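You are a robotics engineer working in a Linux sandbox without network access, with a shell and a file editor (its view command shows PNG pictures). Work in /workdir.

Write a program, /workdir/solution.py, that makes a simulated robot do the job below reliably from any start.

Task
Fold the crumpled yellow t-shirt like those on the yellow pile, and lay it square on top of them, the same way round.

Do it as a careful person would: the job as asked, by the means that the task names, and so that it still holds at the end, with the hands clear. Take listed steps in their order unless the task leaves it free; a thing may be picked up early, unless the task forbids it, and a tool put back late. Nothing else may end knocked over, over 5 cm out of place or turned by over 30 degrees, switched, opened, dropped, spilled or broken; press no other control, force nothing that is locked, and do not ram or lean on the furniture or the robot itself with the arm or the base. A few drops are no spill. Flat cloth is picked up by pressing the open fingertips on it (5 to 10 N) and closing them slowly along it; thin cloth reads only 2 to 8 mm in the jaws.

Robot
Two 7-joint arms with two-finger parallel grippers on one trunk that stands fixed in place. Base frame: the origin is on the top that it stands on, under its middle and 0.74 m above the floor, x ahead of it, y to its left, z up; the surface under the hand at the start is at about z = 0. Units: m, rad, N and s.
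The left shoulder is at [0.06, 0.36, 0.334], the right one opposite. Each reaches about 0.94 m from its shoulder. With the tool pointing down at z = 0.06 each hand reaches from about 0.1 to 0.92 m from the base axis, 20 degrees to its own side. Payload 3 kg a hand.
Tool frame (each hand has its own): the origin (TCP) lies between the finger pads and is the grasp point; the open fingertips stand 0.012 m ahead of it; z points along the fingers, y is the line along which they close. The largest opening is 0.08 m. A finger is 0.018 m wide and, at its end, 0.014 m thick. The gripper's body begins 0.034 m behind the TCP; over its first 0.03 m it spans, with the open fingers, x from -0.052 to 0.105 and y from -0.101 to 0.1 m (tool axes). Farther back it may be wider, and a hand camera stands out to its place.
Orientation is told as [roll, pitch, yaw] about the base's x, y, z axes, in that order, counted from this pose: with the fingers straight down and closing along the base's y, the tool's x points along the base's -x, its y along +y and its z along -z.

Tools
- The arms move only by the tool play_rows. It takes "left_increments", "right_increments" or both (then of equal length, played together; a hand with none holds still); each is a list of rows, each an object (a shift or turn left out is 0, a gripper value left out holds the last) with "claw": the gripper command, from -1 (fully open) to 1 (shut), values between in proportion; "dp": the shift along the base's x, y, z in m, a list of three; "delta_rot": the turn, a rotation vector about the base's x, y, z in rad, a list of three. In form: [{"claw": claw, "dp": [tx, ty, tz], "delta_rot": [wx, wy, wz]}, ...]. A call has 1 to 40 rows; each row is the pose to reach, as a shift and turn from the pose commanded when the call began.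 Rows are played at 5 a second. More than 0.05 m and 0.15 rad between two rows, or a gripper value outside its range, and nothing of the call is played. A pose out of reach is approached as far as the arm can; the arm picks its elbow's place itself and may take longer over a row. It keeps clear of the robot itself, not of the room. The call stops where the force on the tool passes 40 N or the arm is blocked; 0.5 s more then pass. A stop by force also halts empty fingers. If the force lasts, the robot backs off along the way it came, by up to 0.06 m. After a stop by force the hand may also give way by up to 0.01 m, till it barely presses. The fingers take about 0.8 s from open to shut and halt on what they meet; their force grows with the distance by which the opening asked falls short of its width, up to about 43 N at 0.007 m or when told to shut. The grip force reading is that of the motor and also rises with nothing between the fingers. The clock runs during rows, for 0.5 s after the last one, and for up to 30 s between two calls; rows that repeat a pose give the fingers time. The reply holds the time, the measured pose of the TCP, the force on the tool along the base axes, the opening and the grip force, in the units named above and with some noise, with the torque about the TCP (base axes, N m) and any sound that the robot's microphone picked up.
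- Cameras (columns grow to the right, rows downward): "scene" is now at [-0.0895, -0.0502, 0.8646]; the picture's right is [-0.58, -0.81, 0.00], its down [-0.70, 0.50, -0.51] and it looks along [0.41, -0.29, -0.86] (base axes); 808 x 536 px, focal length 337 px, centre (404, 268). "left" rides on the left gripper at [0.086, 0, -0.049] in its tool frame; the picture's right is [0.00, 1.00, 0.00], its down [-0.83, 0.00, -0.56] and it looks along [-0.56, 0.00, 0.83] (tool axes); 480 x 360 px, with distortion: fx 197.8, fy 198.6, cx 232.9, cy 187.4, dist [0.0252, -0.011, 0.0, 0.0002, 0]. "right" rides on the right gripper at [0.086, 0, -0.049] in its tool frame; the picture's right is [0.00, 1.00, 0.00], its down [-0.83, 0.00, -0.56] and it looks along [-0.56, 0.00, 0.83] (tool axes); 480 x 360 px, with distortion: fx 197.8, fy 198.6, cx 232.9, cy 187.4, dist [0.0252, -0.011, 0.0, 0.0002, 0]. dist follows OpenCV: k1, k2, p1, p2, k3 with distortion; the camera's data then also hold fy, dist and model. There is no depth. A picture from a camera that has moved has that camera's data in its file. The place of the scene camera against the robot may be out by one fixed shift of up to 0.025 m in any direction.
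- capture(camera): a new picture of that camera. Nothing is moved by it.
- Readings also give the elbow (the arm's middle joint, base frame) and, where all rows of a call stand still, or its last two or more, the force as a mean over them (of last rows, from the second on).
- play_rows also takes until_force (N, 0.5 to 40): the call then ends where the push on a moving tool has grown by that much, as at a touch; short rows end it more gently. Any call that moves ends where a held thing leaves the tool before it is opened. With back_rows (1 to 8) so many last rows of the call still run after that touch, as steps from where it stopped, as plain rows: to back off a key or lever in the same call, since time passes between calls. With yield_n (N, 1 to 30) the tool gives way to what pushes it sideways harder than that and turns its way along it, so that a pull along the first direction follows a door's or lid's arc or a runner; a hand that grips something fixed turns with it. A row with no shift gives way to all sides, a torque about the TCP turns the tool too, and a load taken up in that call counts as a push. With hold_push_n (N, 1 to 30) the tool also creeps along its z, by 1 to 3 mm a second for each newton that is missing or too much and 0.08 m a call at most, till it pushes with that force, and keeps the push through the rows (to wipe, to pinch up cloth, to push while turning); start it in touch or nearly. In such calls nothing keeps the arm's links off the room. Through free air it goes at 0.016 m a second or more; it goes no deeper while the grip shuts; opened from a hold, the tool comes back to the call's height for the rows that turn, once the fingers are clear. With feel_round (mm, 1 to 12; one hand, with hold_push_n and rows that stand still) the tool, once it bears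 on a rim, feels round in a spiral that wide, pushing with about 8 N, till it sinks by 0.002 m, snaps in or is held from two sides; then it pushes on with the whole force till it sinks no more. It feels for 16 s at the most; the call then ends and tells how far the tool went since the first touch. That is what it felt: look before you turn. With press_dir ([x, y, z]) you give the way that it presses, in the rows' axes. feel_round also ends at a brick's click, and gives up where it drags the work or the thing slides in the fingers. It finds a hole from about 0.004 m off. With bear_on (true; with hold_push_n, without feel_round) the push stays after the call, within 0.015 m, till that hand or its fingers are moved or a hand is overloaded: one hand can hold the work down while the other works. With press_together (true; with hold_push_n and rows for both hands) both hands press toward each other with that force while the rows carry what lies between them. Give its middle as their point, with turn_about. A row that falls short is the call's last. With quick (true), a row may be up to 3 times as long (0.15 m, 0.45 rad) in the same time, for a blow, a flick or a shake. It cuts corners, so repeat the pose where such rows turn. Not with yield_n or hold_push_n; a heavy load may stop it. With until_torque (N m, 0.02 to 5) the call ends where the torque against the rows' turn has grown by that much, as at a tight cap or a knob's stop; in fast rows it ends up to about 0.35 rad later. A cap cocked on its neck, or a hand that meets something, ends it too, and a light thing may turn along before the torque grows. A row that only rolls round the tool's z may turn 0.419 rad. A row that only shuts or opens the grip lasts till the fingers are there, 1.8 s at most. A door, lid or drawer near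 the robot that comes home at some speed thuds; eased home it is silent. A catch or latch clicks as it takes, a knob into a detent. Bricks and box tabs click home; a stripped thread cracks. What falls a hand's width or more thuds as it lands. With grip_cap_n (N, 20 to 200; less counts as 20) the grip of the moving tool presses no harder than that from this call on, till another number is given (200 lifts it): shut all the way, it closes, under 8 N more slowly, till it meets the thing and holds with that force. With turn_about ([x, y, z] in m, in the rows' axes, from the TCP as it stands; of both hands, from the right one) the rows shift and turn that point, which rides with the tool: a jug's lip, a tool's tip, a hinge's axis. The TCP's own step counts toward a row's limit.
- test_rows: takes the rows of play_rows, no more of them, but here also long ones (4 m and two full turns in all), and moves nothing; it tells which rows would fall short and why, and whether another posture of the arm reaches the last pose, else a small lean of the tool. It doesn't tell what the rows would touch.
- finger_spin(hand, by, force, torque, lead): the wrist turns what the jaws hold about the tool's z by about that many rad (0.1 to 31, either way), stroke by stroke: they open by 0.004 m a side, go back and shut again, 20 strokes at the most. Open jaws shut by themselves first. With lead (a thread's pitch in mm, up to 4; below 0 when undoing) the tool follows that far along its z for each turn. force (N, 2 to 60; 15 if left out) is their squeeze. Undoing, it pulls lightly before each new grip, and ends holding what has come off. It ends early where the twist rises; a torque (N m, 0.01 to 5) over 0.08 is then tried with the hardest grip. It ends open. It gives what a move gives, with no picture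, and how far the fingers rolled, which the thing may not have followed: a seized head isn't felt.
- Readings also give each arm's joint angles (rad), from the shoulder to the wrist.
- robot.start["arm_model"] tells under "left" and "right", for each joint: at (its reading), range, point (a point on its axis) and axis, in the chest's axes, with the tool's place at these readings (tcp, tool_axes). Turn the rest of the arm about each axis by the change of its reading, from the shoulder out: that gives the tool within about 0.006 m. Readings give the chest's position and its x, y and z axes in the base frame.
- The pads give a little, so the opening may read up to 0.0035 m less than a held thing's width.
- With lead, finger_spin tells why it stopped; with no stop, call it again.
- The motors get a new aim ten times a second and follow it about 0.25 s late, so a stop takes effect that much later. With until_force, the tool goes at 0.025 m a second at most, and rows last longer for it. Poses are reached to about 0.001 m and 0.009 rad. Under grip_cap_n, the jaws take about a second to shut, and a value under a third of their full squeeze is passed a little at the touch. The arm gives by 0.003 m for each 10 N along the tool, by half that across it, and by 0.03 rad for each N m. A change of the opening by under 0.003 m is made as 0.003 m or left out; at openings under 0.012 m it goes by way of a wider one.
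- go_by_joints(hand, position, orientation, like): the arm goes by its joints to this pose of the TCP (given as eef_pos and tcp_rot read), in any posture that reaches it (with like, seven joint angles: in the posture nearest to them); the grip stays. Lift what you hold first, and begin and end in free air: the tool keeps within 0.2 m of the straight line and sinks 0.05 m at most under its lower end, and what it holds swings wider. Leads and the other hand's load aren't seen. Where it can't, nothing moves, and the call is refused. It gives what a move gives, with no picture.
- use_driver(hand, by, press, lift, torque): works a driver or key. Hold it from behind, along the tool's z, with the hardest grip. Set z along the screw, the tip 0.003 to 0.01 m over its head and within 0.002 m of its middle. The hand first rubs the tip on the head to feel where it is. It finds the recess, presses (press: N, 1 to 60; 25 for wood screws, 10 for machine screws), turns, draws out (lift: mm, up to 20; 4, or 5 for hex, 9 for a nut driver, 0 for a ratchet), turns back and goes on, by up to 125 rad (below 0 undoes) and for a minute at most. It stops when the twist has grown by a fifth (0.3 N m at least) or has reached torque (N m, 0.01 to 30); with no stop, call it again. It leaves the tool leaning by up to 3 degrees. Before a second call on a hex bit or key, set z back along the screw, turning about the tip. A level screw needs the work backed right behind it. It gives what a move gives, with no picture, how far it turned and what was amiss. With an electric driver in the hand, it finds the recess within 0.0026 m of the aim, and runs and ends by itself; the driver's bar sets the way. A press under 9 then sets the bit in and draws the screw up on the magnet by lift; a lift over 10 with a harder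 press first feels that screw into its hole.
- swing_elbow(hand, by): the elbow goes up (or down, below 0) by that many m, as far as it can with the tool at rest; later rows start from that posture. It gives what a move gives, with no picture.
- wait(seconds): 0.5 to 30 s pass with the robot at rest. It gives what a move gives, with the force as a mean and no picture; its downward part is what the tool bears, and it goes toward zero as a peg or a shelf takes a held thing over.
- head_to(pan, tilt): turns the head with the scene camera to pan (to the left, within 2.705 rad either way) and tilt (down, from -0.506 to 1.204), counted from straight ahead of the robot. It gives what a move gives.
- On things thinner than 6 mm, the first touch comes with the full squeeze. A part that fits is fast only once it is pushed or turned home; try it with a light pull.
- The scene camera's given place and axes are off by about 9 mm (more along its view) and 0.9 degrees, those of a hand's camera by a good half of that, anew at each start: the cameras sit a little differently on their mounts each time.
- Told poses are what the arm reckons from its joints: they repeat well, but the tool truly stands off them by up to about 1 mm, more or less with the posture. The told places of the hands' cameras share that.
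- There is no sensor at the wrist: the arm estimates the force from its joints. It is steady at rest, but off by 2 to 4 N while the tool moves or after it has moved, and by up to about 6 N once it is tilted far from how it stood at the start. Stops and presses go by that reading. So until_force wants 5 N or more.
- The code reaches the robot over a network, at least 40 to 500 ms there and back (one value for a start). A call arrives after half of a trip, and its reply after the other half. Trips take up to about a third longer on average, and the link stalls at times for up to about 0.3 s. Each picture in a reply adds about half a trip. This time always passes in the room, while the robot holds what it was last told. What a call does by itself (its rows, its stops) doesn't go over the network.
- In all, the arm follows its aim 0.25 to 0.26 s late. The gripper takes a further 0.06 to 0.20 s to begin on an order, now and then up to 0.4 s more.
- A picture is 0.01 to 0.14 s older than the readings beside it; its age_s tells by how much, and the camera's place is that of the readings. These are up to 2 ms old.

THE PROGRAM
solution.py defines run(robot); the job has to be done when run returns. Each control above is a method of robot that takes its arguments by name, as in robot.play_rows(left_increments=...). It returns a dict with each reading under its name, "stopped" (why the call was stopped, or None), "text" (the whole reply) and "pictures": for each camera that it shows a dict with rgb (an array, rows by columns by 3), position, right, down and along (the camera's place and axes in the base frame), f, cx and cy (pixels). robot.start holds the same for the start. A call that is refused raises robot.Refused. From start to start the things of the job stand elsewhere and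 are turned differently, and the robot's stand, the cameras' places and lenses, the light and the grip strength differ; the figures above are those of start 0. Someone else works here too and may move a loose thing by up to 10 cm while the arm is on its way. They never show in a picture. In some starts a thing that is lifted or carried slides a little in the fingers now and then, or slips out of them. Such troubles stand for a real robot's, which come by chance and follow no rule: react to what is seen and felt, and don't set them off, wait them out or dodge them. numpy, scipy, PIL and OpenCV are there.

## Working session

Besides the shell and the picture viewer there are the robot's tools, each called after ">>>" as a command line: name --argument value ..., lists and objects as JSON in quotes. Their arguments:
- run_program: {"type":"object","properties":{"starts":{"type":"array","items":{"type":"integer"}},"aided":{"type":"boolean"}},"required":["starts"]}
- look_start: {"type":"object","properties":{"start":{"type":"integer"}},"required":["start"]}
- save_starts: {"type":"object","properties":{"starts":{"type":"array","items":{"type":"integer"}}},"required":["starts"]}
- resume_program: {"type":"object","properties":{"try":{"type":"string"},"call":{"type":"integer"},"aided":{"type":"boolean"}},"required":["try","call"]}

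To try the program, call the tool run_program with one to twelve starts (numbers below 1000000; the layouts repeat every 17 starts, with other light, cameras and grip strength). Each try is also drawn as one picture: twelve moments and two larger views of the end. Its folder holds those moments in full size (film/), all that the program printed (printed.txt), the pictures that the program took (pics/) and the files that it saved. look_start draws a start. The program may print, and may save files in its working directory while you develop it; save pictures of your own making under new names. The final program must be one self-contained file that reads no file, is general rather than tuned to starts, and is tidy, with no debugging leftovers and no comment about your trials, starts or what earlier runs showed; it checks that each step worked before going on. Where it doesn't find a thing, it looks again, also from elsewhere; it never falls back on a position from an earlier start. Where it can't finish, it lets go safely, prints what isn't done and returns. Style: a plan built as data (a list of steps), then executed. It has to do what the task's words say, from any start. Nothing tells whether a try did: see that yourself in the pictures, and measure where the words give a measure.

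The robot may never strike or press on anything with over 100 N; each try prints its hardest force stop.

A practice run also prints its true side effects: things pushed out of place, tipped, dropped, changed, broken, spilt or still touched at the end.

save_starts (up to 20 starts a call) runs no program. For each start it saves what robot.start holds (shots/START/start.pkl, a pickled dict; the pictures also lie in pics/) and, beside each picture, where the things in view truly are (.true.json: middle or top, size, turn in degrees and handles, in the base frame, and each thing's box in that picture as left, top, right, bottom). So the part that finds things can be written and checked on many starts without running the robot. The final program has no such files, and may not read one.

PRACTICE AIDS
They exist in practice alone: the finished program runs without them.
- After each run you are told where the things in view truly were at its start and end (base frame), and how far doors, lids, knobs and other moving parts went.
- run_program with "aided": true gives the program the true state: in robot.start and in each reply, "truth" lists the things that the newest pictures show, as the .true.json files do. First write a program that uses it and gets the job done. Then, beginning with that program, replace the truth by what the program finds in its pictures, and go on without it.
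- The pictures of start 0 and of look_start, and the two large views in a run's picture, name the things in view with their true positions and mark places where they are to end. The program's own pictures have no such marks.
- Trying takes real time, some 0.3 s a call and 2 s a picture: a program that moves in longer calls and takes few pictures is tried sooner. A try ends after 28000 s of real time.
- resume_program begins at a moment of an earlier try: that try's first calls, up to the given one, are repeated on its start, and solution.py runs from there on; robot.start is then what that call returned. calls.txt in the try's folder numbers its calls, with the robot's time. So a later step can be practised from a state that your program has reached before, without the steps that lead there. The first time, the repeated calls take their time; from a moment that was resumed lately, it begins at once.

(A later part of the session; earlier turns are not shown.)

>>> run_program --starts '[119,55,56,57,58,59,60,61,62,46,66,67]'

```text
start 119: the program ran to its end; ended at 343 s after 136 calls; force stops 4, the hardest at 40 N; side effects: none; picture: runs/085_start119/film.png
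truly, at the start (base frame, m): yellow t-shirt middle [0.245, -0.162, 0.026], its own corners (two of the hem, then the upper outer ends) [[0.227, -0.155, 0.001], [0.26, -0.213, 0.001], [0.281, -0.25, 0.005], [0.181, -0.087, 0.001]], the middle of its top edge [0.243, -0.277, 0.001], 24% lying open
truly, at the end (base frame, m): yellow t-shirt middle [0.286, 0.197, 0.053], its own corners (two of the hem, then the upper outer ends) [[0.2, 0.159, 0.05], [0.185, 0.214, 0.051], [0.247, 0.147, 0.054], [0.264, 0.251, 0.057]], the middle of its top edge [0.175, 0.201, 0.053], 28% lying open; folded yellow t-shirt middle [0.274, 0.202, 0.031], turned 94.0 degrees; folded yellow t-shirt middle [0.261, 0.202, 0.01], turned 88.0 degrees
The shirt lies folded on the pile.

start 55: the program ran to its end; ended at 726 s after 313 calls; force stops 4, the hardest at 40 N; side effects: none; picture: runs/085_start55/film.png
truly, at the start (base frame, m): yellow t-shirt middle [0.218, -0.042, 0.026], its own corners (two of the hem, then the upper outer ends) [[0.199, -0.044, 0.001], [0.254, -0.082, 0.001], [0.289, -0.105, 0.005], [0.127, -0.004, 0.001]], the middle of its top edge [0.267, -0.146, 0.001], 24% lying open
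truly, at the end (base frame, m): yellow t-shirt middle [0.308, 0.349, 0.052], its own corners (two of the hem, then the upper outer ends) [[0.195, 0.315, 0.05], [0.196, 0.39, 0.055], [0.28, 0.298, 0.052], [0.287, 0.396, 0.056]], the middle of its top edge [0.21, 0.358, 0.047], 28% lying open; folded yellow t-shirt middle [0.305, 0.355, 0.031], turned 90.0 degrees; folded yellow t-shirt middle [0.295, 0.353, 0.01], turned 87.0 degrees
Couldn't fold in the first side: the shirt doesn't lie flat
Couldn't open the shirt out: the shoulders don't come free
Couldn't open the shirt out: the shoulders don't come free
The shirt lies folded on the pile.

start 56: the program ran to its end; ended at 271 s after 118 calls; force stops 0; side effects: none; picture: runs/085_start56/film.png
truly, at the start (base frame, m): yellow t-shirt middle [0.249, 0.113, 0.026], its own corners (two of the hem, then the upper outer ends) [[0.233, 0.123, 0.001], [0.255, 0.06, 0.001], [0.27, 0.021, 0.005], [0.198, 0.198, 0.001]], the middle of its top edge [0.228, 0.0, 0.001], 24% lying open; folded yellow t-shirt middle [0.305, 0.455, 0.031], turned 91.0 degrees; folded yellow t-shirt middle [0.295, 0.451, 0.01], turned 89.0 degrees
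truly, at the end (base frame, m): yellow t-shirt middle [0.31, 0.453, 0.053], its own corners (two of the hem, then the upper outer ends) [[0.195, 0.428, 0.049], [0.206, 0.481, 0.054], [0.299, 0.399, 0.051], [0.296, 0.5, 0.064]], the middle of its top edge [0.211, 0.454, 0.047], 28% lying open; folded yellow t-shirt middle [0.305, 0.455, 0.031], turned 91.0 degrees; folded yellow t-shirt middle [0.295, 0.451, 0.01], turned 89.0 degrees
The shirt lies folded on the pile.

start 57: the program ran to its end; ended at 837 s after 325 calls; force stops 3, the hardest at 40 N; side effects: none; picture: runs/085_start57/film.png
truly, at the start (base frame, m): yellow t-shirt middle [0.211, 0.086, 0.026], its own corners (two of the hem, then the upper outer ends) [[0.192, 0.09, 0.001], [0.234, 0.038, 0.001], [0.261, 0.005, 0.005], [0.135, 0.149, 0.001]], the middle of its top edge [0.227, -0.028, 0.001], 24% lying open; folded yellow t-shirt middle [0.305, 0.505, 0.031], turned 91.0 degrees; folded yellow t-shirt middle [0.295, 0.501, 0.01], turned 89.0 degrees
truly, at the end (base frame, m): yellow t-shirt middle [0.319, 0.505, 0.053], its own corners (two of the hem, then the upper outer ends) [[0.217, 0.464, 0.049], [0.208, 0.549, 0.05], [0.312, 0.461, 0.052], [0.293, 0.548, 0.058]], the middle of its top edge [0.209, 0.508, 0.049], 29% lying open; folded yellow t-shirt middle [0.305, 0.505, 0.031], turned 91.0 degrees; folded yellow t-shirt middle [0.295, 0.501, 0.01], turned 89.0 degrees
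Couldn't check the pile: the shirt doesn't lie square on the pile
Couldn't check the pile: the shirt doesn't lie square on the pile
The shirt lies folded on the pile.

start 58: the program ran to its end; ended at 294 s after 125 calls; force stops 2, the hardest at 40 N; side effects: none; picture: runs/085_start58/film.png
truly, at the start (base frame, m): yellow t-shirt middle [0.228, 0.086, 0.026], its own corners (two of the hem, then the upper outer ends) [[0.209, 0.087, 0.001], [0.256, 0.04, 0.001], [0.287, 0.011, 0.005], [0.145, 0.14, 0.001]], the middle of its top edge [0.258, -0.025, 0.001], 24% lying open; folded yellow t-shirt middle [0.305, 0.455, 0.031], turned 91.0 degrees; folded yellow t-shirt middle [0.295, 0.451, 0.01], turned 89.0 degrees
truly, at the end (base frame, m): yellow t-shirt middle [0.313, 0.454, 0.053], its own corners (two of the hem, then the upper outer ends) [[0.202, 0.403, 0.057], [0.203, 0.487, 0.053], [0.288, 0.406, 0.051], [0.298, 0.503, 0.062]], the middle of its top edge [0.211, 0.453, 0.048], 28% lying open; folded yellow t-shirt middle [0.305, 0.455, 0.031], turned 91.0 degrees; folded yellow t-shirt middle [0.295, 0.451, 0.01], turned 89.0 degrees
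The shirt lies folded on the pile.

start 59: the program ran to its end; ended at 302 s after 119 calls; force stops 2, the hardest at 40 N; side effects: none; picture: runs/085_start59/film.png
truly, at the start (base frame, m): yellow t-shirt middle [0.208, -0.048, 0.026], its own corners (two of the hem, then the upper outer ends) [[0.193, -0.036, 0.001], [0.206, -0.102, 0.001], [0.214, -0.143, 0.005], [0.17, 0.043, 0.001]], the middle of its top edge [0.17, -0.157, 0.001], 24% lying open
truly, at the end (base frame, m): yellow t-shirt middle [0.31, 0.349, 0.052], its own corners (two of the hem, then the upper outer ends) [[0.202, 0.31, 0.05], [0.2, 0.384, 0.054], [0.285, 0.301, 0.051], [0.288, 0.398, 0.056]], the middle of its top edge [0.209, 0.349, 0.049], 27% lying open; folded yellow t-shirt middle [0.305, 0.354, 0.031], turned 91.0 degrees; folded yellow t-shirt middle [0.295, 0.351, 0.01], turned 89.0 degrees
The shirt lies folded on the pile.

start 60: the program ran to its end; ended at 280 s after 120 calls; force stops 2, the hardest at 40 N; side effects: none; picture: runs/085_start60/film.png
truly, at the start (base frame, m): yellow t-shirt middle [0.285, -0.027, 0.026], its own corners (two of the hem, then the upper outer ends) [[0.267, -0.025, 0.001], [0.312, -0.073, 0.001], [0.342, -0.103, 0.005], [0.204, 0.03, 0.001]], the middle of its top edge [0.312, -0.139, 0.001], 24% lying open; folded yellow t-shirt middle [0.305, 0.355, 0.031], turned 91.0 degrees; folded yellow t-shirt middle [0.295, 0.351, 0.01], turned 89.0 degrees
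truly, at the end (base frame, m): yellow t-shirt middle [0.322, 0.352, 0.055], its own corners (two of the hem, then the upper outer ends) [[0.221, 0.298, 0.047], [0.227, 0.401, 0.05], [0.304, 0.317, 0.046], [0.296, 0.408, 0.061]], the middle of its top edge [0.213, 0.348, 0.044], 27% lying open; folded yellow t-shirt middle [0.305, 0.354, 0.031], turned 91.0 degrees; folded yellow t-shirt middle [0.295, 0.35, 0.01], turned 89.0 degrees
The shirt lies folded on the pile.

start 61: the program ran to its end; ended at 838 s after 298 calls; force stops 3, the hardest at 40 N; side effects: none; picture: runs/085_start61/film.png
truly, at the start (base frame, m): yellow t-shirt middle [0.274, -0.002, 0.026], its own corners (two of the hem, then the upper outer ends) [[0.257, 0.004, 0.001], [0.291, -0.053, 0.001], [0.314, -0.088, 0.005], [0.207, 0.07, 0.001]], the middle of its top edge [0.277, -0.117, 0.001], 24% lying open
truly, at the end (base frame, m): yellow t-shirt middle [0.315, 0.349, 0.053], its own corners (two of the hem, then the upper outer ends) [[0.213, 0.32, 0.049], [0.21, 0.387, 0.054], [0.288, 0.301, 0.052], [0.282, 0.393, 0.057]], the middle of its top edge [0.205, 0.36, 0.049], 27% lying open; folded yellow t-shirt middle [0.306, 0.354, 0.031], turned 91.0 degrees; folded yellow t-shirt middle [0.296, 0.35, 0.01], turned 89.0 degrees
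Couldn't fold in the first side: the first fold doesn't come out straight
Couldn't slide it to the table's edge: the folded shirt is the wrong size
Couldn't check the folded shirt: the folded shirt is the wrong size
The shirt lies folded on the pile.

start 62: the program ran to its end; ended at 427 s after 165 calls; force stops 2, the hardest at 40 N; side effects: none; picture: runs/085_start62/film.png
truly, at the start (base frame, m): yellow t-shirt middle [0.234, -0.103, 0.026], its own corners (two of the hem, then the upper outer ends) [[0.216, -0.1, 0.001], [0.259, -0.151, 0.001], [0.286, -0.183, 0.005], [0.157, -0.042, 0.001]], the middle of its top edge [0.254, -0.216, 0.001], 24% lying open
truly, at the end (base frame, m): yellow t-shirt middle [0.316, 0.352, 0.053], its own corners (two of the hem, then the upper outer ends) [[0.213, 0.31, 0.049], [0.206, 0.399, 0.056], [0.297, 0.315, 0.048], [0.296, 0.396, 0.068]], the middle of its top edge [0.212, 0.357, 0.05], 28% lying open; folded yellow t-shirt middle [0.306, 0.354, 0.031], turned 91.0 degrees; folded yellow t-shirt middle [0.296, 0.35, 0.01], turned 89.0 degrees
Couldn't fold in the first side: stopped in row 1 (right hand): the force on the tool passed its limit at 40 N (the readings are from after the stop); the commanded pose is now the measured one
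The shirt lies folded on the pile.

start 46: the program ran to its end; ended at 322 s after 117 calls; force stops 1, the hardest at 40 N; side effects: none; picture: runs/085_start46/film.png
truly, at the start (base frame, m): yellow t-shirt middle [0.231, 0.118, 0.026], its own corners (two of the hem, then the upper outer ends) [[0.215, 0.128, 0.001], [0.237, 0.065, 0.001], [0.252, 0.026, 0.005], [0.18, 0.203, 0.001]], the middle of its top edge [0.21, 0.005, 0.001], 24% lying open; folded yellow t-shirt middle [0.305, 0.455, 0.031], turned 91.0 degrees; folded yellow t-shirt middle [0.295, 0.451, 0.01], turned 89.0 degrees
truly, at the end (base frame, m): yellow t-shirt middle [0.314, 0.457, 0.052], its own corners (two of the hem, then the upper outer ends) [[0.208, 0.412, 0.05], [0.214, 0.488, 0.051], [0.289, 0.411, 0.05], [0.295, 0.511, 0.057]], the middle of its top edge [0.207, 0.454, 0.05], 28% lying open; folded yellow t-shirt middle [0.305, 0.455, 0.031], turned 91.0 degrees; folded yellow t-shirt middle [0.295, 0.451, 0.01], turned 89.0 degrees
The shirt lies folded on the pile.

start 66: the program ran to its end; ended at 336 s after 141 calls; force stops 0; side effects: none; picture: runs/085_start66/film.png
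truly, at the start (base frame, m): yellow t-shirt middle [0.214, 0.126, 0.026], its own corners (two of the hem, then the upper outer ends) [[0.195, 0.13, 0.001], [0.236, 0.077, 0.001], [0.263, 0.045, 0.005], [0.139, 0.19, 0.001]], the middle of its top edge [0.229, 0.012, 0.001], 24% lying open; folded yellow t-shirt middle [0.305, 0.555, 0.031], turned 91.0 degrees; folded yellow t-shirt middle [0.295, 0.551, 0.01], turned 89.0 degrees
truly, at the end (base frame, m): yellow t-shirt middle [0.321, 0.556, 0.053], its own corners (two of the hem, then the upper outer ends) [[0.209, 0.522, 0.05], [0.209, 0.602, 0.051], [0.303, 0.504, 0.051], [0.307, 0.606, 0.063]], the middle of its top edge [0.214, 0.565, 0.049], 28% lying open; folded yellow t-shirt middle [0.309, 0.559, 0.031], turned 91.0 degrees; folded yellow t-shirt middle [0.299, 0.555, 0.01], turned 88.0 degrees
Couldn't open the shirt out: stopped in row 3 (right hand): the held thing left the tool; the commanded pose is now the measured one
The shirt lies folded on the pile.

start 67: the program ran to its end; ended at 326 s after 132 calls; force stops 3, the hardest at 40 N; side effects: none; picture: runs/085_start67/film.png
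truly, at the start (base frame, m): yellow t-shirt middle [0.262, 0.241, 0.026], its own corners (two of the hem, then the upper outer ends) [[0.245, 0.25, 0.001], [0.271, 0.188, 0.001], [0.288, 0.15, 0.005], [0.207, 0.323, 0.001]], the middle of its top edge [0.247, 0.127, 0.001], 24% lying open; folded yellow t-shirt middle [0.305, 0.655, 0.031], turned 91.0 degrees; folded yellow t-shirt middle [0.295, 0.651, 0.01], turned 89.0 degrees
truly, at the end (base frame, m): yellow t-shirt middle [0.319, 0.659, 0.052], its own corners (two of the hem, then the upper outer ends) [[0.214, 0.613, 0.058], [0.209, 0.704, 0.052], [0.304, 0.618, 0.05], [0.302, 0.696, 0.056]], the middle of its top edge [0.217, 0.653, 0.048], 28% lying open; folded yellow t-shirt middle [0.31, 0.659, 0.031], turned 90.0 degrees; folded yellow t-shirt middle [0.3, 0.656, 0.01], turned 86.0 degrees
The shirt lies folded on the pile.
```

```bash
cd /workdir; python3 tools/t_last.py $(cd runs; ls -d 085_*); ls runs/085_start60 runs/085_start60/film
```

```text
085_start119 156_left.png extent 0.233 x 0.204 own 0.218 x 0.194 stray 0.009 out 0.008 [0.275 0.2  ] 4.0
085_start46 138_left.png extent 0.227 x 0.202 own 0.212 x 0.200 stray 0.001 out 0.010 [0.293 0.452] 2.7
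085_start55 338_left.png extent 0.212 x 0.188 own 0.208 x 0.185 stray 0.002 out -0.000 [0.305 0.346] -0.3
085_start56 137_left.png extent 0.227 x 0.196 own 0.220 x 0.193 stray 0.003 out 0.005 [0.308 0.45 ] -0.8
085_start57 348_left.png extent 0.227 x 0.204 own 0.216 x 0.200 stray 0.003 out 0.008 [0.314 0.499] 2.6
085_start58 145_left.png extent 0.217 x 0.199 own 0.210 x 0.195 stray 0.003 out 0.006 [0.305 0.449] -0.9
085_start59 138_left.png extent 0.222 x 0.197 own 0.211 x 0.193 stray 0.003 out 0.007 [0.306 0.347] 1.7
085_start60 137_left.png extent 0.229 x 0.206 own 0.216 x 0.200 stray 0.004 out 0.018 [0.308 0.339] 4.8
085_start61 323_left.png extent 0.235 x 0.203 own 0.222 x 0.198 stray 0.005 out 0.009 [0.301 0.342] 1.0
085_start62 187_left.png extent 0.232 x 0.202 own 0.216 x 0.198 stray 0.005 out 0.007 [0.303 0.345] 1.8
085_start66 160_left.png extent 0.220 x 0.197 own 0.208 x 0.193 stray 0.002 out 0.005 [0.314 0.559] 1.4
085_start67 153_left.png extent 0.221 x 0.203 own 0.206 x 0.198 stray 0.003 out 0.013 [0.306 0.648] -0.6
runs/085_start60:
calls.txt
film
film.png
pics
printed.txt
solution.py

runs/085_start60/film:
00_0s.png
01_14s.png
02_31s.png
03_52s.png
04_76s.png
05_99s.png
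06_126s.png
07_150s.png
08_186s.png
09_218s.png
10_236s.png
11_280s.png
```

View /workdir/pics/o.png

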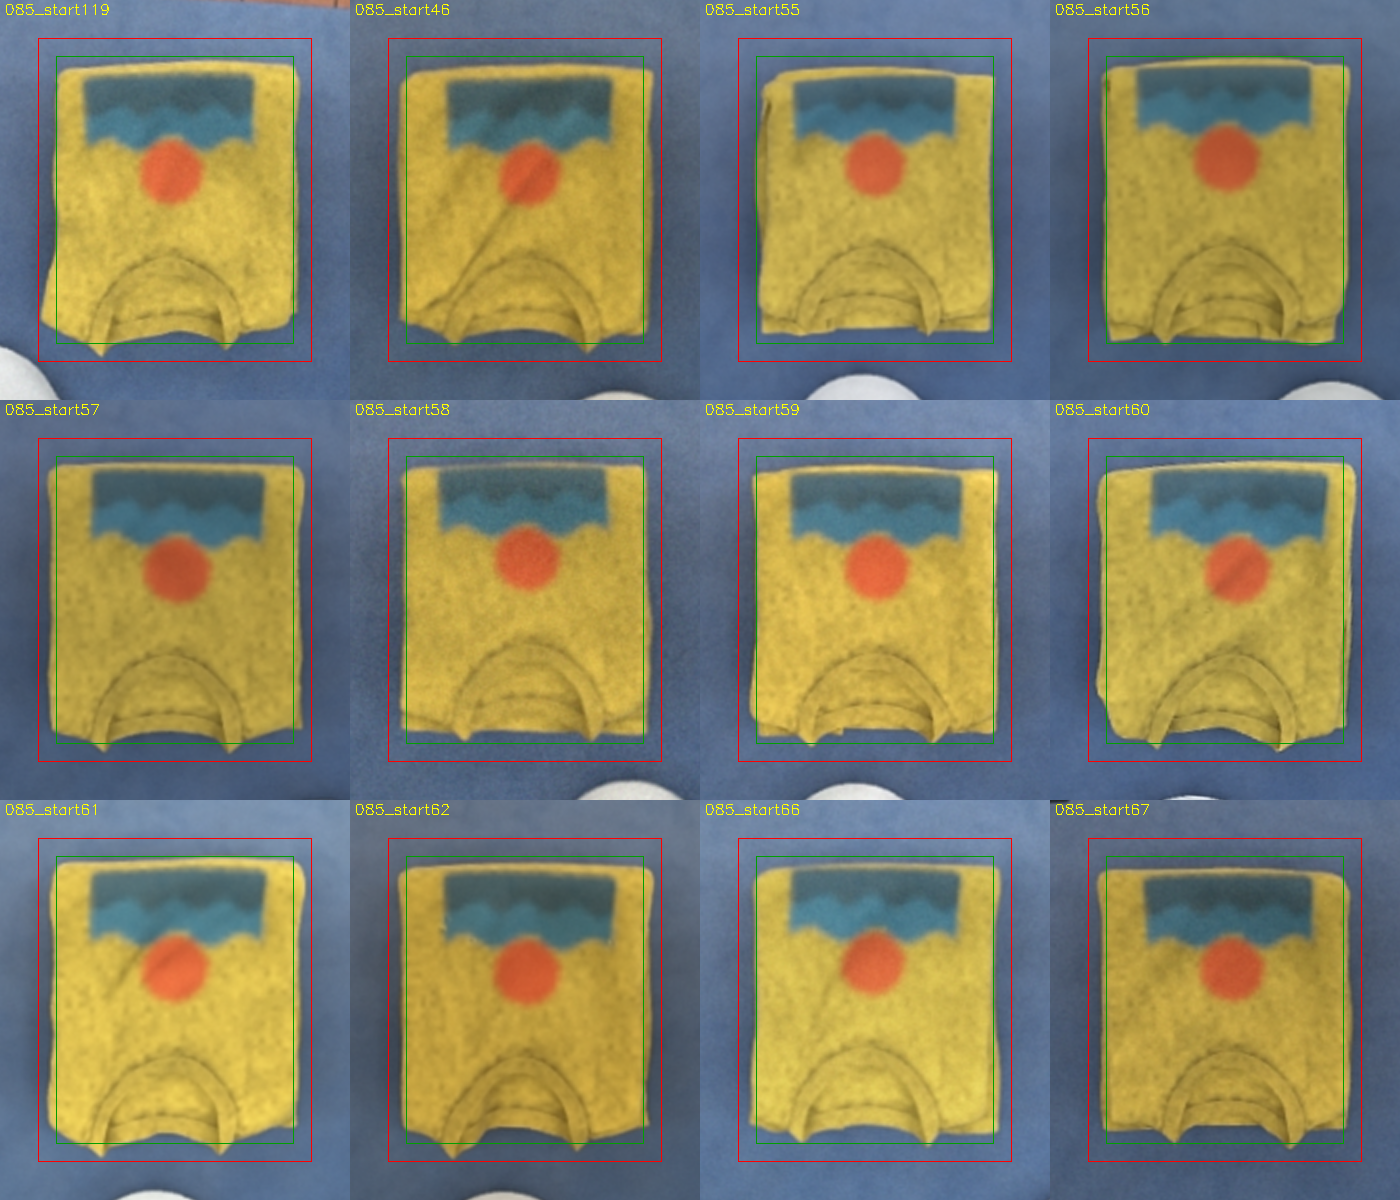

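```bash
cd /workdir && ls runs | tail -14 && ls runs/085_start46 && wc -l solution.py && md5sum solution.py && ls -la solution.py src old/src_final1 && grep -n "open(\|imwrite\|np.save\|pickle\|truth" solution.py
```

```text
083_start70
084_start52
085_start119
085_start46
085_start55
085_start56
085_start57
085_start58
085_start59
085_start60
085_start61
085_start62
085_start66
085_start67
calls.txt
film
film.png
pics
printed.txt
solution.py
1289 solution.py
6808ef7f3186e08e5e2d50ee749ab7a8  solution.py
-rw-r--r-- 1 agent agent 62753 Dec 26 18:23 solution.py

old/src_final1:
total 88
drwxr-xr-x 2 agent agent  4096 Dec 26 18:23 .
drwxr-xr-x 8 agent agent  4096 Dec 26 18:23 ..
-rw-r--r-- 1 agent agent  6561 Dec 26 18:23 dev.py
-rw-r--r-- 1 agent agent    13 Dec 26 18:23 exp.py
-rw-r--r-- 1 agent agent 36751 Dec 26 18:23 job.py
-rw-r--r-- 1 agent agent 10856 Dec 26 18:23 motion.py
-rw-r--r-- 1 agent agent  4530 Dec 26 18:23 shirt.py
-rw-r--r-- 1 agent agent 10616 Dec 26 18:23 vision.py

src:
total 88
drwxr-xr-x 2 agent agent  4096 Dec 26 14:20 .
drwxr-xr-x 9 agent agent  4096 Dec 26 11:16 ..
-rw-r--r-- 1 agent agent  6561 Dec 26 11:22 dev.py
-rw-r--r-- 1 agent agent    13 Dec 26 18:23 exp.py
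-rw-r--r-- 1 agent agent 36751 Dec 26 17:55 job.py
-rw-r--r-- 1 agent agent 10856 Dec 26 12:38 motion.py
-rw-r--r-- 1 agent agent  4530 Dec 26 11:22 shirt.py
-rw-r--r-- 1 agent agent 10616 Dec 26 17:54 vision.py
```

```bash
cd /workdir && sed -n 1,430p solution.py
```

```text
"""Opens out a crumpled t-shirt, folds it like those on the pile and lays it on top of them."""

import math
from collections import Counter, namedtuple

import cv2
import numpy as np
from scipy import ndimage, optimize
from scipy.spatial.transform import Rotation

HANDS = ("left", "right")
OTHER = {"left": "right", "right": "left"}
SIDE = {"left": 1.0, "right": -1.0}
OUTWARD = np.array([1.0, 0.0])


class Setback(Exception):
    """Something isn't as the plan needs it."""


def require(condition, trouble):
    if not condition:
        raise Setback(trouble)


def hand_at(y):
    return "left" if y > 0 else "right"


def unit(vector):
    vector = np.asarray(vector, float)
    return vector / max(np.linalg.norm(vector), 1e-9)


def heading(vector):
    return math.atan2(vector[1], vector[0])


def direction(angle):
    return np.array([math.cos(angle), math.sin(angle)])


def across(vector):
    """The vector turned a quarter turn to the left."""
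    return np.array([-vector[1], vector[0]])


def wrap(angle, middle=0.0, period=2 * math.pi):
    return middle + (angle - middle + period / 2) % period - period / 2


# ---------------------------------------------------------------- arms

SHOULDER = {"left": np.array([0.06, 0.36, 0.334]), "right": np.array([0.06, -0.36, 0.334])}
UPPER_ARM, FOREARM, ELBOW_OFFSET = 0.3266, 0.3928, 0.2554
WRIST_BACK, WRIST_ASIDE = 0.207, 0.088
LEAST_WRIST_REACH = 0.245       # nearer to its shoulder, the arm swings its elbow round
MOST_WRIST_REACH = 0.70
MOST_BACK_TILT = 0.55           # of the upper arm: a wall stands close behind the robot
INWARD_YAW = {"left": -math.pi / 2, "right": math.pi / 2}
GRIPPER_BODY = np.array([[x, side * y, 0.034] for side in (1, -1)
                         for x, y in ((0.035, 0.1), (-0.035, 0.1), (0.052, 0.04), (-0.105, 0.04))])
RESTING_JOINTS = [0.17, -0.54, 0.0, 2.8, 0.0, 0.88, -1.4]
HELD_WIDTHS = (0.0006, 0.02)    # what shut jaws read with cloth between them
MAX_ROWS = 40
ROW_TIME = 0.2


class Pose(namedtuple("Pose", "xy z yaw lean")):
    """A tool pose: the fingers are tipped toward the level vector lean, by its length in rad."""

    def __new__(cls, xy, z, yaw, lean=(0.0, 0.0)):
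        return super().__new__(cls, np.array(xy, float), float(z), float(yaw), np.array(lean, float))

    @property
    def position(self):
        return np.append(self.xy, self.z)

    @property
    def rotation(self):
        return Rotation.from_rotvec([self.lean[1], -self.lean[0], 0.0]) * Rotation.from_rotvec([0.0, 0.0, self.yaw])

    @classmethod
    def of(cls, position, rotation, near_yaw):
        fingers = rotation.apply([0.0, 0.0, -1.0])
        lean = unit(fingers[:2]) * math.acos(np.clip(-fingers[2], -1, 1))
        yaw = (cls((0, 0), 0, 0, lean).rotation.inv() * rotation).as_rotvec()[2]
        return cls(position[:2], position[2], wrap(yaw, near_yaw), lean)

    def at(self, z):
        return Pose(self.xy, z, self.yaw, self.lean)

    def shifted(self, xy, z=0.0):
        return Pose(self.xy + xy, self.z + z, self.yaw, self.lean)

    def toward(self, goal, share):
        return Pose(*(here + share * (there - here) for here, there in zip(self, goal)))


def resting(hand):
    return Pose((0.40, 0.30 * SIDE[hand]), 0.26, INWARD_YAW[hand])


def arm_posture(hand, position, leans):
    """The wrist's distance from the shoulder and the upper arm's backward tilt, for each lean of the tool."""
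    angle = np.linalg.norm(leans, axis=1, keepdims=True)
    back = np.column_stack([-leans * np.sinc(angle / math.pi), np.cos(angle)])
    flange = position + WRIST_BACK * back - SHOULDER[hand]
    aside = np.array([0.0, 0.0, 0.3]) - flange
    aside -= back * (aside * back).sum(1, keepdims=True)
    wrist = flange + WRIST_ASIDE * aside / np.linalg.norm(aside, axis=1, keepdims=True)
    reach = np.linalg.norm(wrist, axis=1)
    spread = np.arccos(np.clip((UPPER_ARM ** 2 + reach ** 2 - FOREARM ** 2) / (2 * UPPER_ARM * reach), -1, 1))
    return reach, spread + ELBOW_OFFSET - np.arccos(wrist[:, 2] / reach)


def easiest(hand, position, leans, least_reach=LEAST_WRIST_REACH):
    """The index of the first lean that suits the arm best."""
    reach, tilt = arm_posture(hand, position, leans)
    strain = np.max([0.0 * reach, least_reach - reach, reach - MOST_WRIST_REACH, 0.3 * (tilt - MOST_BACK_TILT)], axis=0)
    return int(strain.argmin())


def eased(hand, pose, least_reach=LEAST_WRIST_REACH):
    """The pose with its fingers tipped toward the robot as far as a cramped arm needs."""
    leans = pose.lean - np.outer(np.arange(0.0, 1.35, 0.005), OUTWARD)
    if arm_posture(hand, pose.position, leans[:1])[0][0] > MOST_WRIST_REACH:
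        return pose
    return Pose(pose.xy, pose.z, pose.yaw, leans[easiest(hand, pose.position, leans, least_reach)])


def with_tips_at(hand, pose, z, gap):
    """The pose raised or lowered till the lowest corner of its open fingertips is at height z."""
    corners = [[x, y, -0.012] for x in (0.009, -0.009) for y in (gap / 2 + 0.007, -gap / 2 - 0.007)]
    return pose.at(z - eased(hand, pose.at(z + 0.015)).rotation.apply(corners)[:, 2].min())


class Arms:
    """Queues rows for both hands and plays them in as few calls as possible."""

    def __init__(self, robot):
        self.robot = robot
        self.state = robot.start
        self.table_edge = math.inf
        self.forget()

    def forget(self):
        """Drops the queue and goes on from where the hands are."""
        self.goal = {hand: self.measured(hand) for hand in HANDS}
        self.aim = dict(self.goal)
        self.queue = []

    def measured(self, hand):
        rotation = Rotation.from_euler("xyz", self.state[hand + "_tcp_rot"])
        return Pose.of(self.state[hand + "_eef_pos"], rotation, 0.7 * INWARD_YAW[hand])

    def holds(self, hand):
        return HELD_WIDTHS[0] < self.state[hand + "_width"] < HELD_WIDTHS[1]

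    def fitted(self, hand, pose, least_reach):
        """The pose as the arm can take it, with the gripper's body off the table."""
        pose = eased(hand, pose, least_reach)
        body = pose.rotation.apply(GRIPPER_BODY)
        over_table = pose.xy[0] + body[:, 0] < self.table_edge + 0.02
        return pose.at(np.max(0.004 - body[over_table, 2], initial=pose.z))

    def to(self, goals, speed=0.24, rows=1, opening=None, least_reach=LEAST_WRIST_REACH):
        """Queues a straight move; a speed over 0.25 m/s uses the robot's long rows."""
        start, self.goal = self.goal, {**self.goal, **goals}

        def poses(share):
            return {**before, **{hand: self.fitted(hand, start[hand].toward(goals[hand], share), least_reach) for hand in goals}}

        before = self.queue[-1][0] if self.queue else self.aim
        step = speed * ROW_TIME
        shares = np.linspace(0.0, 1.0, 13)
        path = [before] + [poses(share) for share in shares[1:]]
        cost = np.cumsum([0.0] + [1e-6 + max(
            max(np.linalg.norm(b[hand].position - a[hand].position) / step,
                (b[hand].rotation * a[hand].rotation.inv()).magnitude() / np.clip(2.2 * step, 0.1, 0.3))
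            for hand in HANDS) for a, b in zip(path, path[1:])])
        rows = max(rows, math.ceil(cost[-1]))
        claws = {hand: float(np.clip(1.0 - gap / 0.04, -1.0, 1.0)) for hand, gap in (opening or {}).items()}
        for share in np.interp(np.arange(1, rows + 1) / rows * cost[-1], cost, shares):
            self.queue.append((poses(share), claws, speed > 0.25))
        return self

    def by(self, hands, xy=(0.0, 0.0), z=0.0, **how):
        return self.to({hand: self.goal[hand].shifted(xy, z) for hand in hands}, **how)

    def rest(self, seconds, opening=None):
        return self.to({}, rows=max(1, round(seconds / ROW_TIME)), opening=opening)

    def rows_for(self, hand, part):
        aim, rows = self.aim[hand], []
        for poses, claws, _ in part:
            rows.append({"dp": (poses[hand].position - aim.position).tolist(),
                         "delta_rot": (poses[hand].rotation * aim.rotation.inv()).as_rotvec().tolist()})
            if hand in claws:
                rows[-1]["claw"] = claws[hand]
        return rows if any("claw" in row or np.abs(row["dp"] + row["delta_rot"]).max() > 1e-6 for row in rows) else None

    def play(self, **options):
        """Plays the queue; returns why it was stopped, or None."""
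        queue, self.queue = self.queue, []
        for first in range(0, len(queue), MAX_ROWS):
            part = queue[first:first + MAX_ROWS]
            rows = {hand: self.rows_for(hand, part) for hand in HANDS}
            moving = [hand for hand in HANDS if rows[hand]]
            if not moving:
                self.state = self.robot.wait(seconds=max(0.5, ROW_TIME * len(part)))
                continue
            quick = {"quick": True} if any(row[2] for row in part) else {}
            self.state = self.robot.play_rows(**{hand + "_increments": rows[hand] for hand in moving}, **quick, **options)
            astray = any(np.linalg.norm(part[-1][0][hand].position - self.measured(hand).position) > 0.015 for hand in moving)
            if self.state["stopped"] or astray:
                self.aim.update({hand: self.measured(hand) for hand in moving})
                self.goal = dict(self.aim)
                return self.state["stopped"] or "a hand fell short"
            self.aim.update({hand: part[-1][0][hand] for hand in moving})
        return None

    def go(self, holding=()):
        """Plays the queue, which has to run to its end with cloth still in the holding hands."""
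        trouble = self.play()
        require(not trouble, trouble)
        require(all(self.holds(hand) for hand in holding), "the cloth slipped out of the fingers")

    def shut(self, hands, gap):
        """Shuts the jaws, going on where the push on the table halts them; tells whether they all hold cloth."""
        for _ in range(3):
            if not self.rest(0.2, dict.fromkeys(hands, gap / 2)).rest(0.2, dict.fromkeys(hands, 0.0)).play():
                break
        return all(self.holds(hand) for hand in hands)

    def retire(self, hands):
        """Takes hands to their resting places, going by the joints where an elbow or a wrist has swung round."""
        self.to({hand: resting(hand) for hand in hands}, speed=0.5).play()
        require(not self.state["stopped"], self.state["stopped"])
        for hand in hands:
            pose, angles = resting(hand), self.state[hand + "_joint angles"]
            if abs(angles[2]) > 0.2 or abs(angles[4]) > 1.0 or np.linalg.norm(self.aim[hand].position - pose.position) > 0.015:
                self.state = self.robot.go_by_joints(hand=hand, position=pose.position.tolist(), orientation=[0.0, 0.0, pose.yaw],
                                                     like=RESTING_JOINTS)
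                self.aim[hand] = self.goal[hand] = self.measured(hand)


# ---------------------------------------------------------------- pictures and maps

CELL = 0.002
MAP_LOW = np.array([-0.02, -0.80])
MAP_SHAPE = (320, 900)
MAP_XY = MAP_LOW + CELL * np.stack(np.indices(MAP_SHAPE), axis=-1)


def disc(radius):
    size = 2 * round(radius / CELL) + 1
    return cv2.getStructuringElement(cv2.MORPH_ELLIPSE, (size, size))


def grow(mask, radius):
    return cv2.dilate(mask.astype(np.uint8), disc(radius)) > 0


def shrink(mask, radius):
    return cv2.erode(mask.astype(np.uint8), disc(radius)) > 0


def blobs(mask, least_area):
    """The connected parts of a mask, largest first."""
    count, labels, stats, _ = cv2.connectedComponentsWithStats(mask.astype(np.uint8))
    order = sorted(range(1, count), key=lambda k: -stats[k, cv2.CC_STAT_AREA])
    return [labels == k for k in order if stats[k, cv2.CC_STAT_AREA] * CELL ** 2 >= least_area]


def area_of(mask):
    return float(mask.sum()) * CELL ** 2


def paint(polygon):
    mask = np.zeros(MAP_SHAPE, np.uint8)
    cells = (np.asarray(polygon) - MAP_LOW) / CELL
    cv2.fillPoly(mask, [np.round(8 * cells[:, ::-1]).astype(np.int32)], 1, shift=3)
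    return mask > 0


def sample(field, points):
    cells = (np.asarray(points) - MAP_LOW) / CELL
    return ndimage.map_coordinates(field, np.moveaxis(cells, -1, 0), order=1, mode="nearest")


def outline_of(mask):
    contours, _ = cv2.findContours(mask.astype(np.uint8), cv2.RETR_EXTERNAL, cv2.CHAIN_APPROX_NONE)
    require(contours, "the shirt isn't on the table")
    return MAP_LOW + CELL * max(contours, key=len)[:, 0, ::-1]


def tips_of(mask):
    """The outline of a mask, and how blunt it is at each point: 0.25 at a square corner, 0.5 on a straight edge."""
    outline, kernel = outline_of(mask), disc(0.03).astype(np.float32)
    return outline, sample(cv2.filter2D(mask.astype(np.float32), -1, kernel / kernel.sum()), outline)


def tip_axis(mask, tip):
    xy = MAP_XY[mask]
    return unit(tip - xy[np.linalg.norm(xy - tip, axis=1) < 0.04].mean(0))


def edge_near(mask, point, out, reach=0.04):
    """Where a line through the point leaves the mask in the direction out."""
    steps = np.arange(-reach, reach, 0.0005)
    inside = sample(cv2.GaussianBlur(mask.astype(np.float32), (0, 0), 1.0), point + np.outer(steps, out)) > 0.5
    leaving = steps[:-1][inside[:-1] & ~inside[1:]]
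    require(len(leaving), "an edge of the shirt isn't where it should be")
    return point + leaving[np.abs(leaving).argmin()] * out


class Frame(namedtuple("Frame", "centre axis length width")):
    """A level rectangle whose length lies along axis."""

    def point(self, along, aside=0.0):
        return self.centre + along * self.axis + aside * across(self.axis)

    def corners(self, margin=0.0):
        return np.array([self.point(along * (self.length / 2 + margin), aside * (self.width / 2 + margin))
                         for along, aside in ((1, 1), (1, -1), (-1, -1), (-1, 1))])

    def outside(self, points):
        """How far points lie outside; below 0 inside."""
        local = (points - self.centre) @ np.column_stack([self.axis, across(self.axis)])
        return (np.abs(local) - [self.length / 2, self.width / 2]).max(-1)


def fit_frame(mask, toward):
    """The rectangle that most of a mask's outline follows, with its axis near a given direction."""
    outline = outline_of(mask)
    centre, _, degrees = cv2.minAreaRect(outline.astype(np.float32))
    angle = wrap(math.radians(degrees), heading(toward), math.pi / 2)
    sizes = [np.ptp(outline @ direction(angle + turn)) for turn in (0.0, math.pi / 2)]

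    def frame_for(values):
        return Frame(values[:2], direction(values[2]), *values[3:])

    return frame_for(optimize.least_squares(lambda values: frame_for(values).outside(outline) + CELL / 2, [*centre, angle, *sizes],
                                            loss="soft_l1", f_scale=0.002, x_scale=[1, 1, 8, 1, 1]).x)


class View:
    """One picture with its camera; mount is the camera's error (shift, turn) in its own axes."""

    def __init__(self, name, picture, mount=np.zeros(6)):
        self.name, self.picture = name, picture
        told = np.column_stack([picture["right"], picture["down"], picture["along"]])
        self.axes = told @ Rotation.from_rotvec(mount[3:]).as_matrix()
        self.place = np.asarray(picture["position"], float) + told @ mount[:3]
        self.focal = np.array([picture["f"], picture.get("fy", picture["f"])])
        self.centre = np.array([picture["cx"], picture["cy"]])
        self.radial = picture.get("dist", [0.0, 0.0])[:2]

    def swell(self, ray):
        square = np.minimum((ray ** 2).sum(-1, keepdims=True), 3.0)
        return 1.0 + self.radial[0] * square + self.radial[1] * square ** 2

    def pixels(self, xy, z):
        local = (xy - self.place[:2]) @ self.axes[:2] + (z - self.place[2]) * self.axes[2]
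        ray = local[..., :2] / np.maximum(local[..., 2:], 1e-3)
        return self.centre + self.focal * ray * self.swell(ray)

    def ground(self, pixels, z):
        seen = ray = (pixels - self.centre) / self.focal
        for _ in range(3):
            ray = seen / self.swell(ray)
        sight = ray @ self.axes[:, :2].T + self.axes[:, 2]
        return self.place[:2] + sight[..., :2] * (z - self.place[2]) / sight[..., 2:]

    def map(self, z):
        """The picture redrawn from above on a level plane."""
        return Colours(self.picture["rgb"], self.pixels(MAP_XY, z))


def chroma(rgb):
    log = np.log(rgb + 8.0)
    return log[..., 0] - log[..., 1], log[..., 2] - log[..., 1], log.mean(-1)


class Colours:
    """A picture sampled at a grid of pixels and sorted by colour, measured against the table's blue."""

    def __init__(self, rgb, pixels):
        rgb = cv2.GaussianBlur(rgb.astype(np.float32), (0, 0), 0.6)
        red, blue, _ = chroma(rgb[::3, ::3])
        bluish = (blue - red > 0.25) & (blue > 0.1)
        usable = bluish.sum() > 200
        table_red, table_blue = (np.median(red[bluish]), np.median(blue[bluish])) if usable else (-0.18, 0.25)
        pixels = pixels.astype(np.float32)
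        self.seen = ((pixels > 1) & (pixels < np.array(rgb.shape[1::-1]) - 2)).all(-1)
        self.rgb = cv2.remap(rgb, pixels[..., 0], pixels[..., 1], cv2.INTER_LINEAR)
        red, blue, self.light = chroma(self.rgb)
        red, blue = red - table_red, blue - table_blue
        off_grey = red + 0.7 * blue
        self.table = self.seen & (np.abs(off_grey) < 0.08) & (blue > -0.11)
        self.yellow = self.seen & (blue < -0.5) & ((red > 0.08) | (self.rgb[..., 0] > 245)) & (off_grey < -0.11)
        self.sun = self.seen & (red > 0.45) & (blue < -0.7) & (red + blue > -0.33)
        self.sea = self.seen & (off_grey < -0.11) & (red < 0.03) & (blue > -0.3)
        self.floor = self.seen & (off_grey > 0.12) & (blue > -0.58)
        self.cloth = self.seen & ((off_grey < -0.11) | (blue < -0.7) & (red > 0.3))

    def prints(self):
        """The middle of each whole sun that is printed on a shirt, with the direction from it to the sea below."""
        for sun in blobs(self.sun, 0.0008):
            middle = MAP_XY[sun].mean(0)
            for sea in blobs(self.sea & grow(sun, 0.09), 0.002)[:1]:
                yield middle, unit(MAP_XY[sea].mean(0) - middle)

    def grain(self):
        """The table's fine mottling, and where it is clearly visible."""
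        weight = shrink(cv2.medianBlur(self.table.astype(np.uint8), 5), 0.008).astype(np.float32)

        def smooth(sigma):
            return cv2.GaussianBlur(self.light * weight, (0, 0), sigma) / (cv2.GaussianBlur(weight, (0, 0), sigma) + 1e-4)

        return np.clip(smooth(1.2) - smooth(4.0), -0.012, 0.012) * weight, weight


def match_grain(first, second, reach):
    """Pairs of map points at which two maps show the same patch of table."""
    (grain_a, weight_a), (grain_b, weight_b) = first, second
    half, pairs = 22, []
    edge = half + reach
    grain_b = np.pad(grain_b, edge)
```

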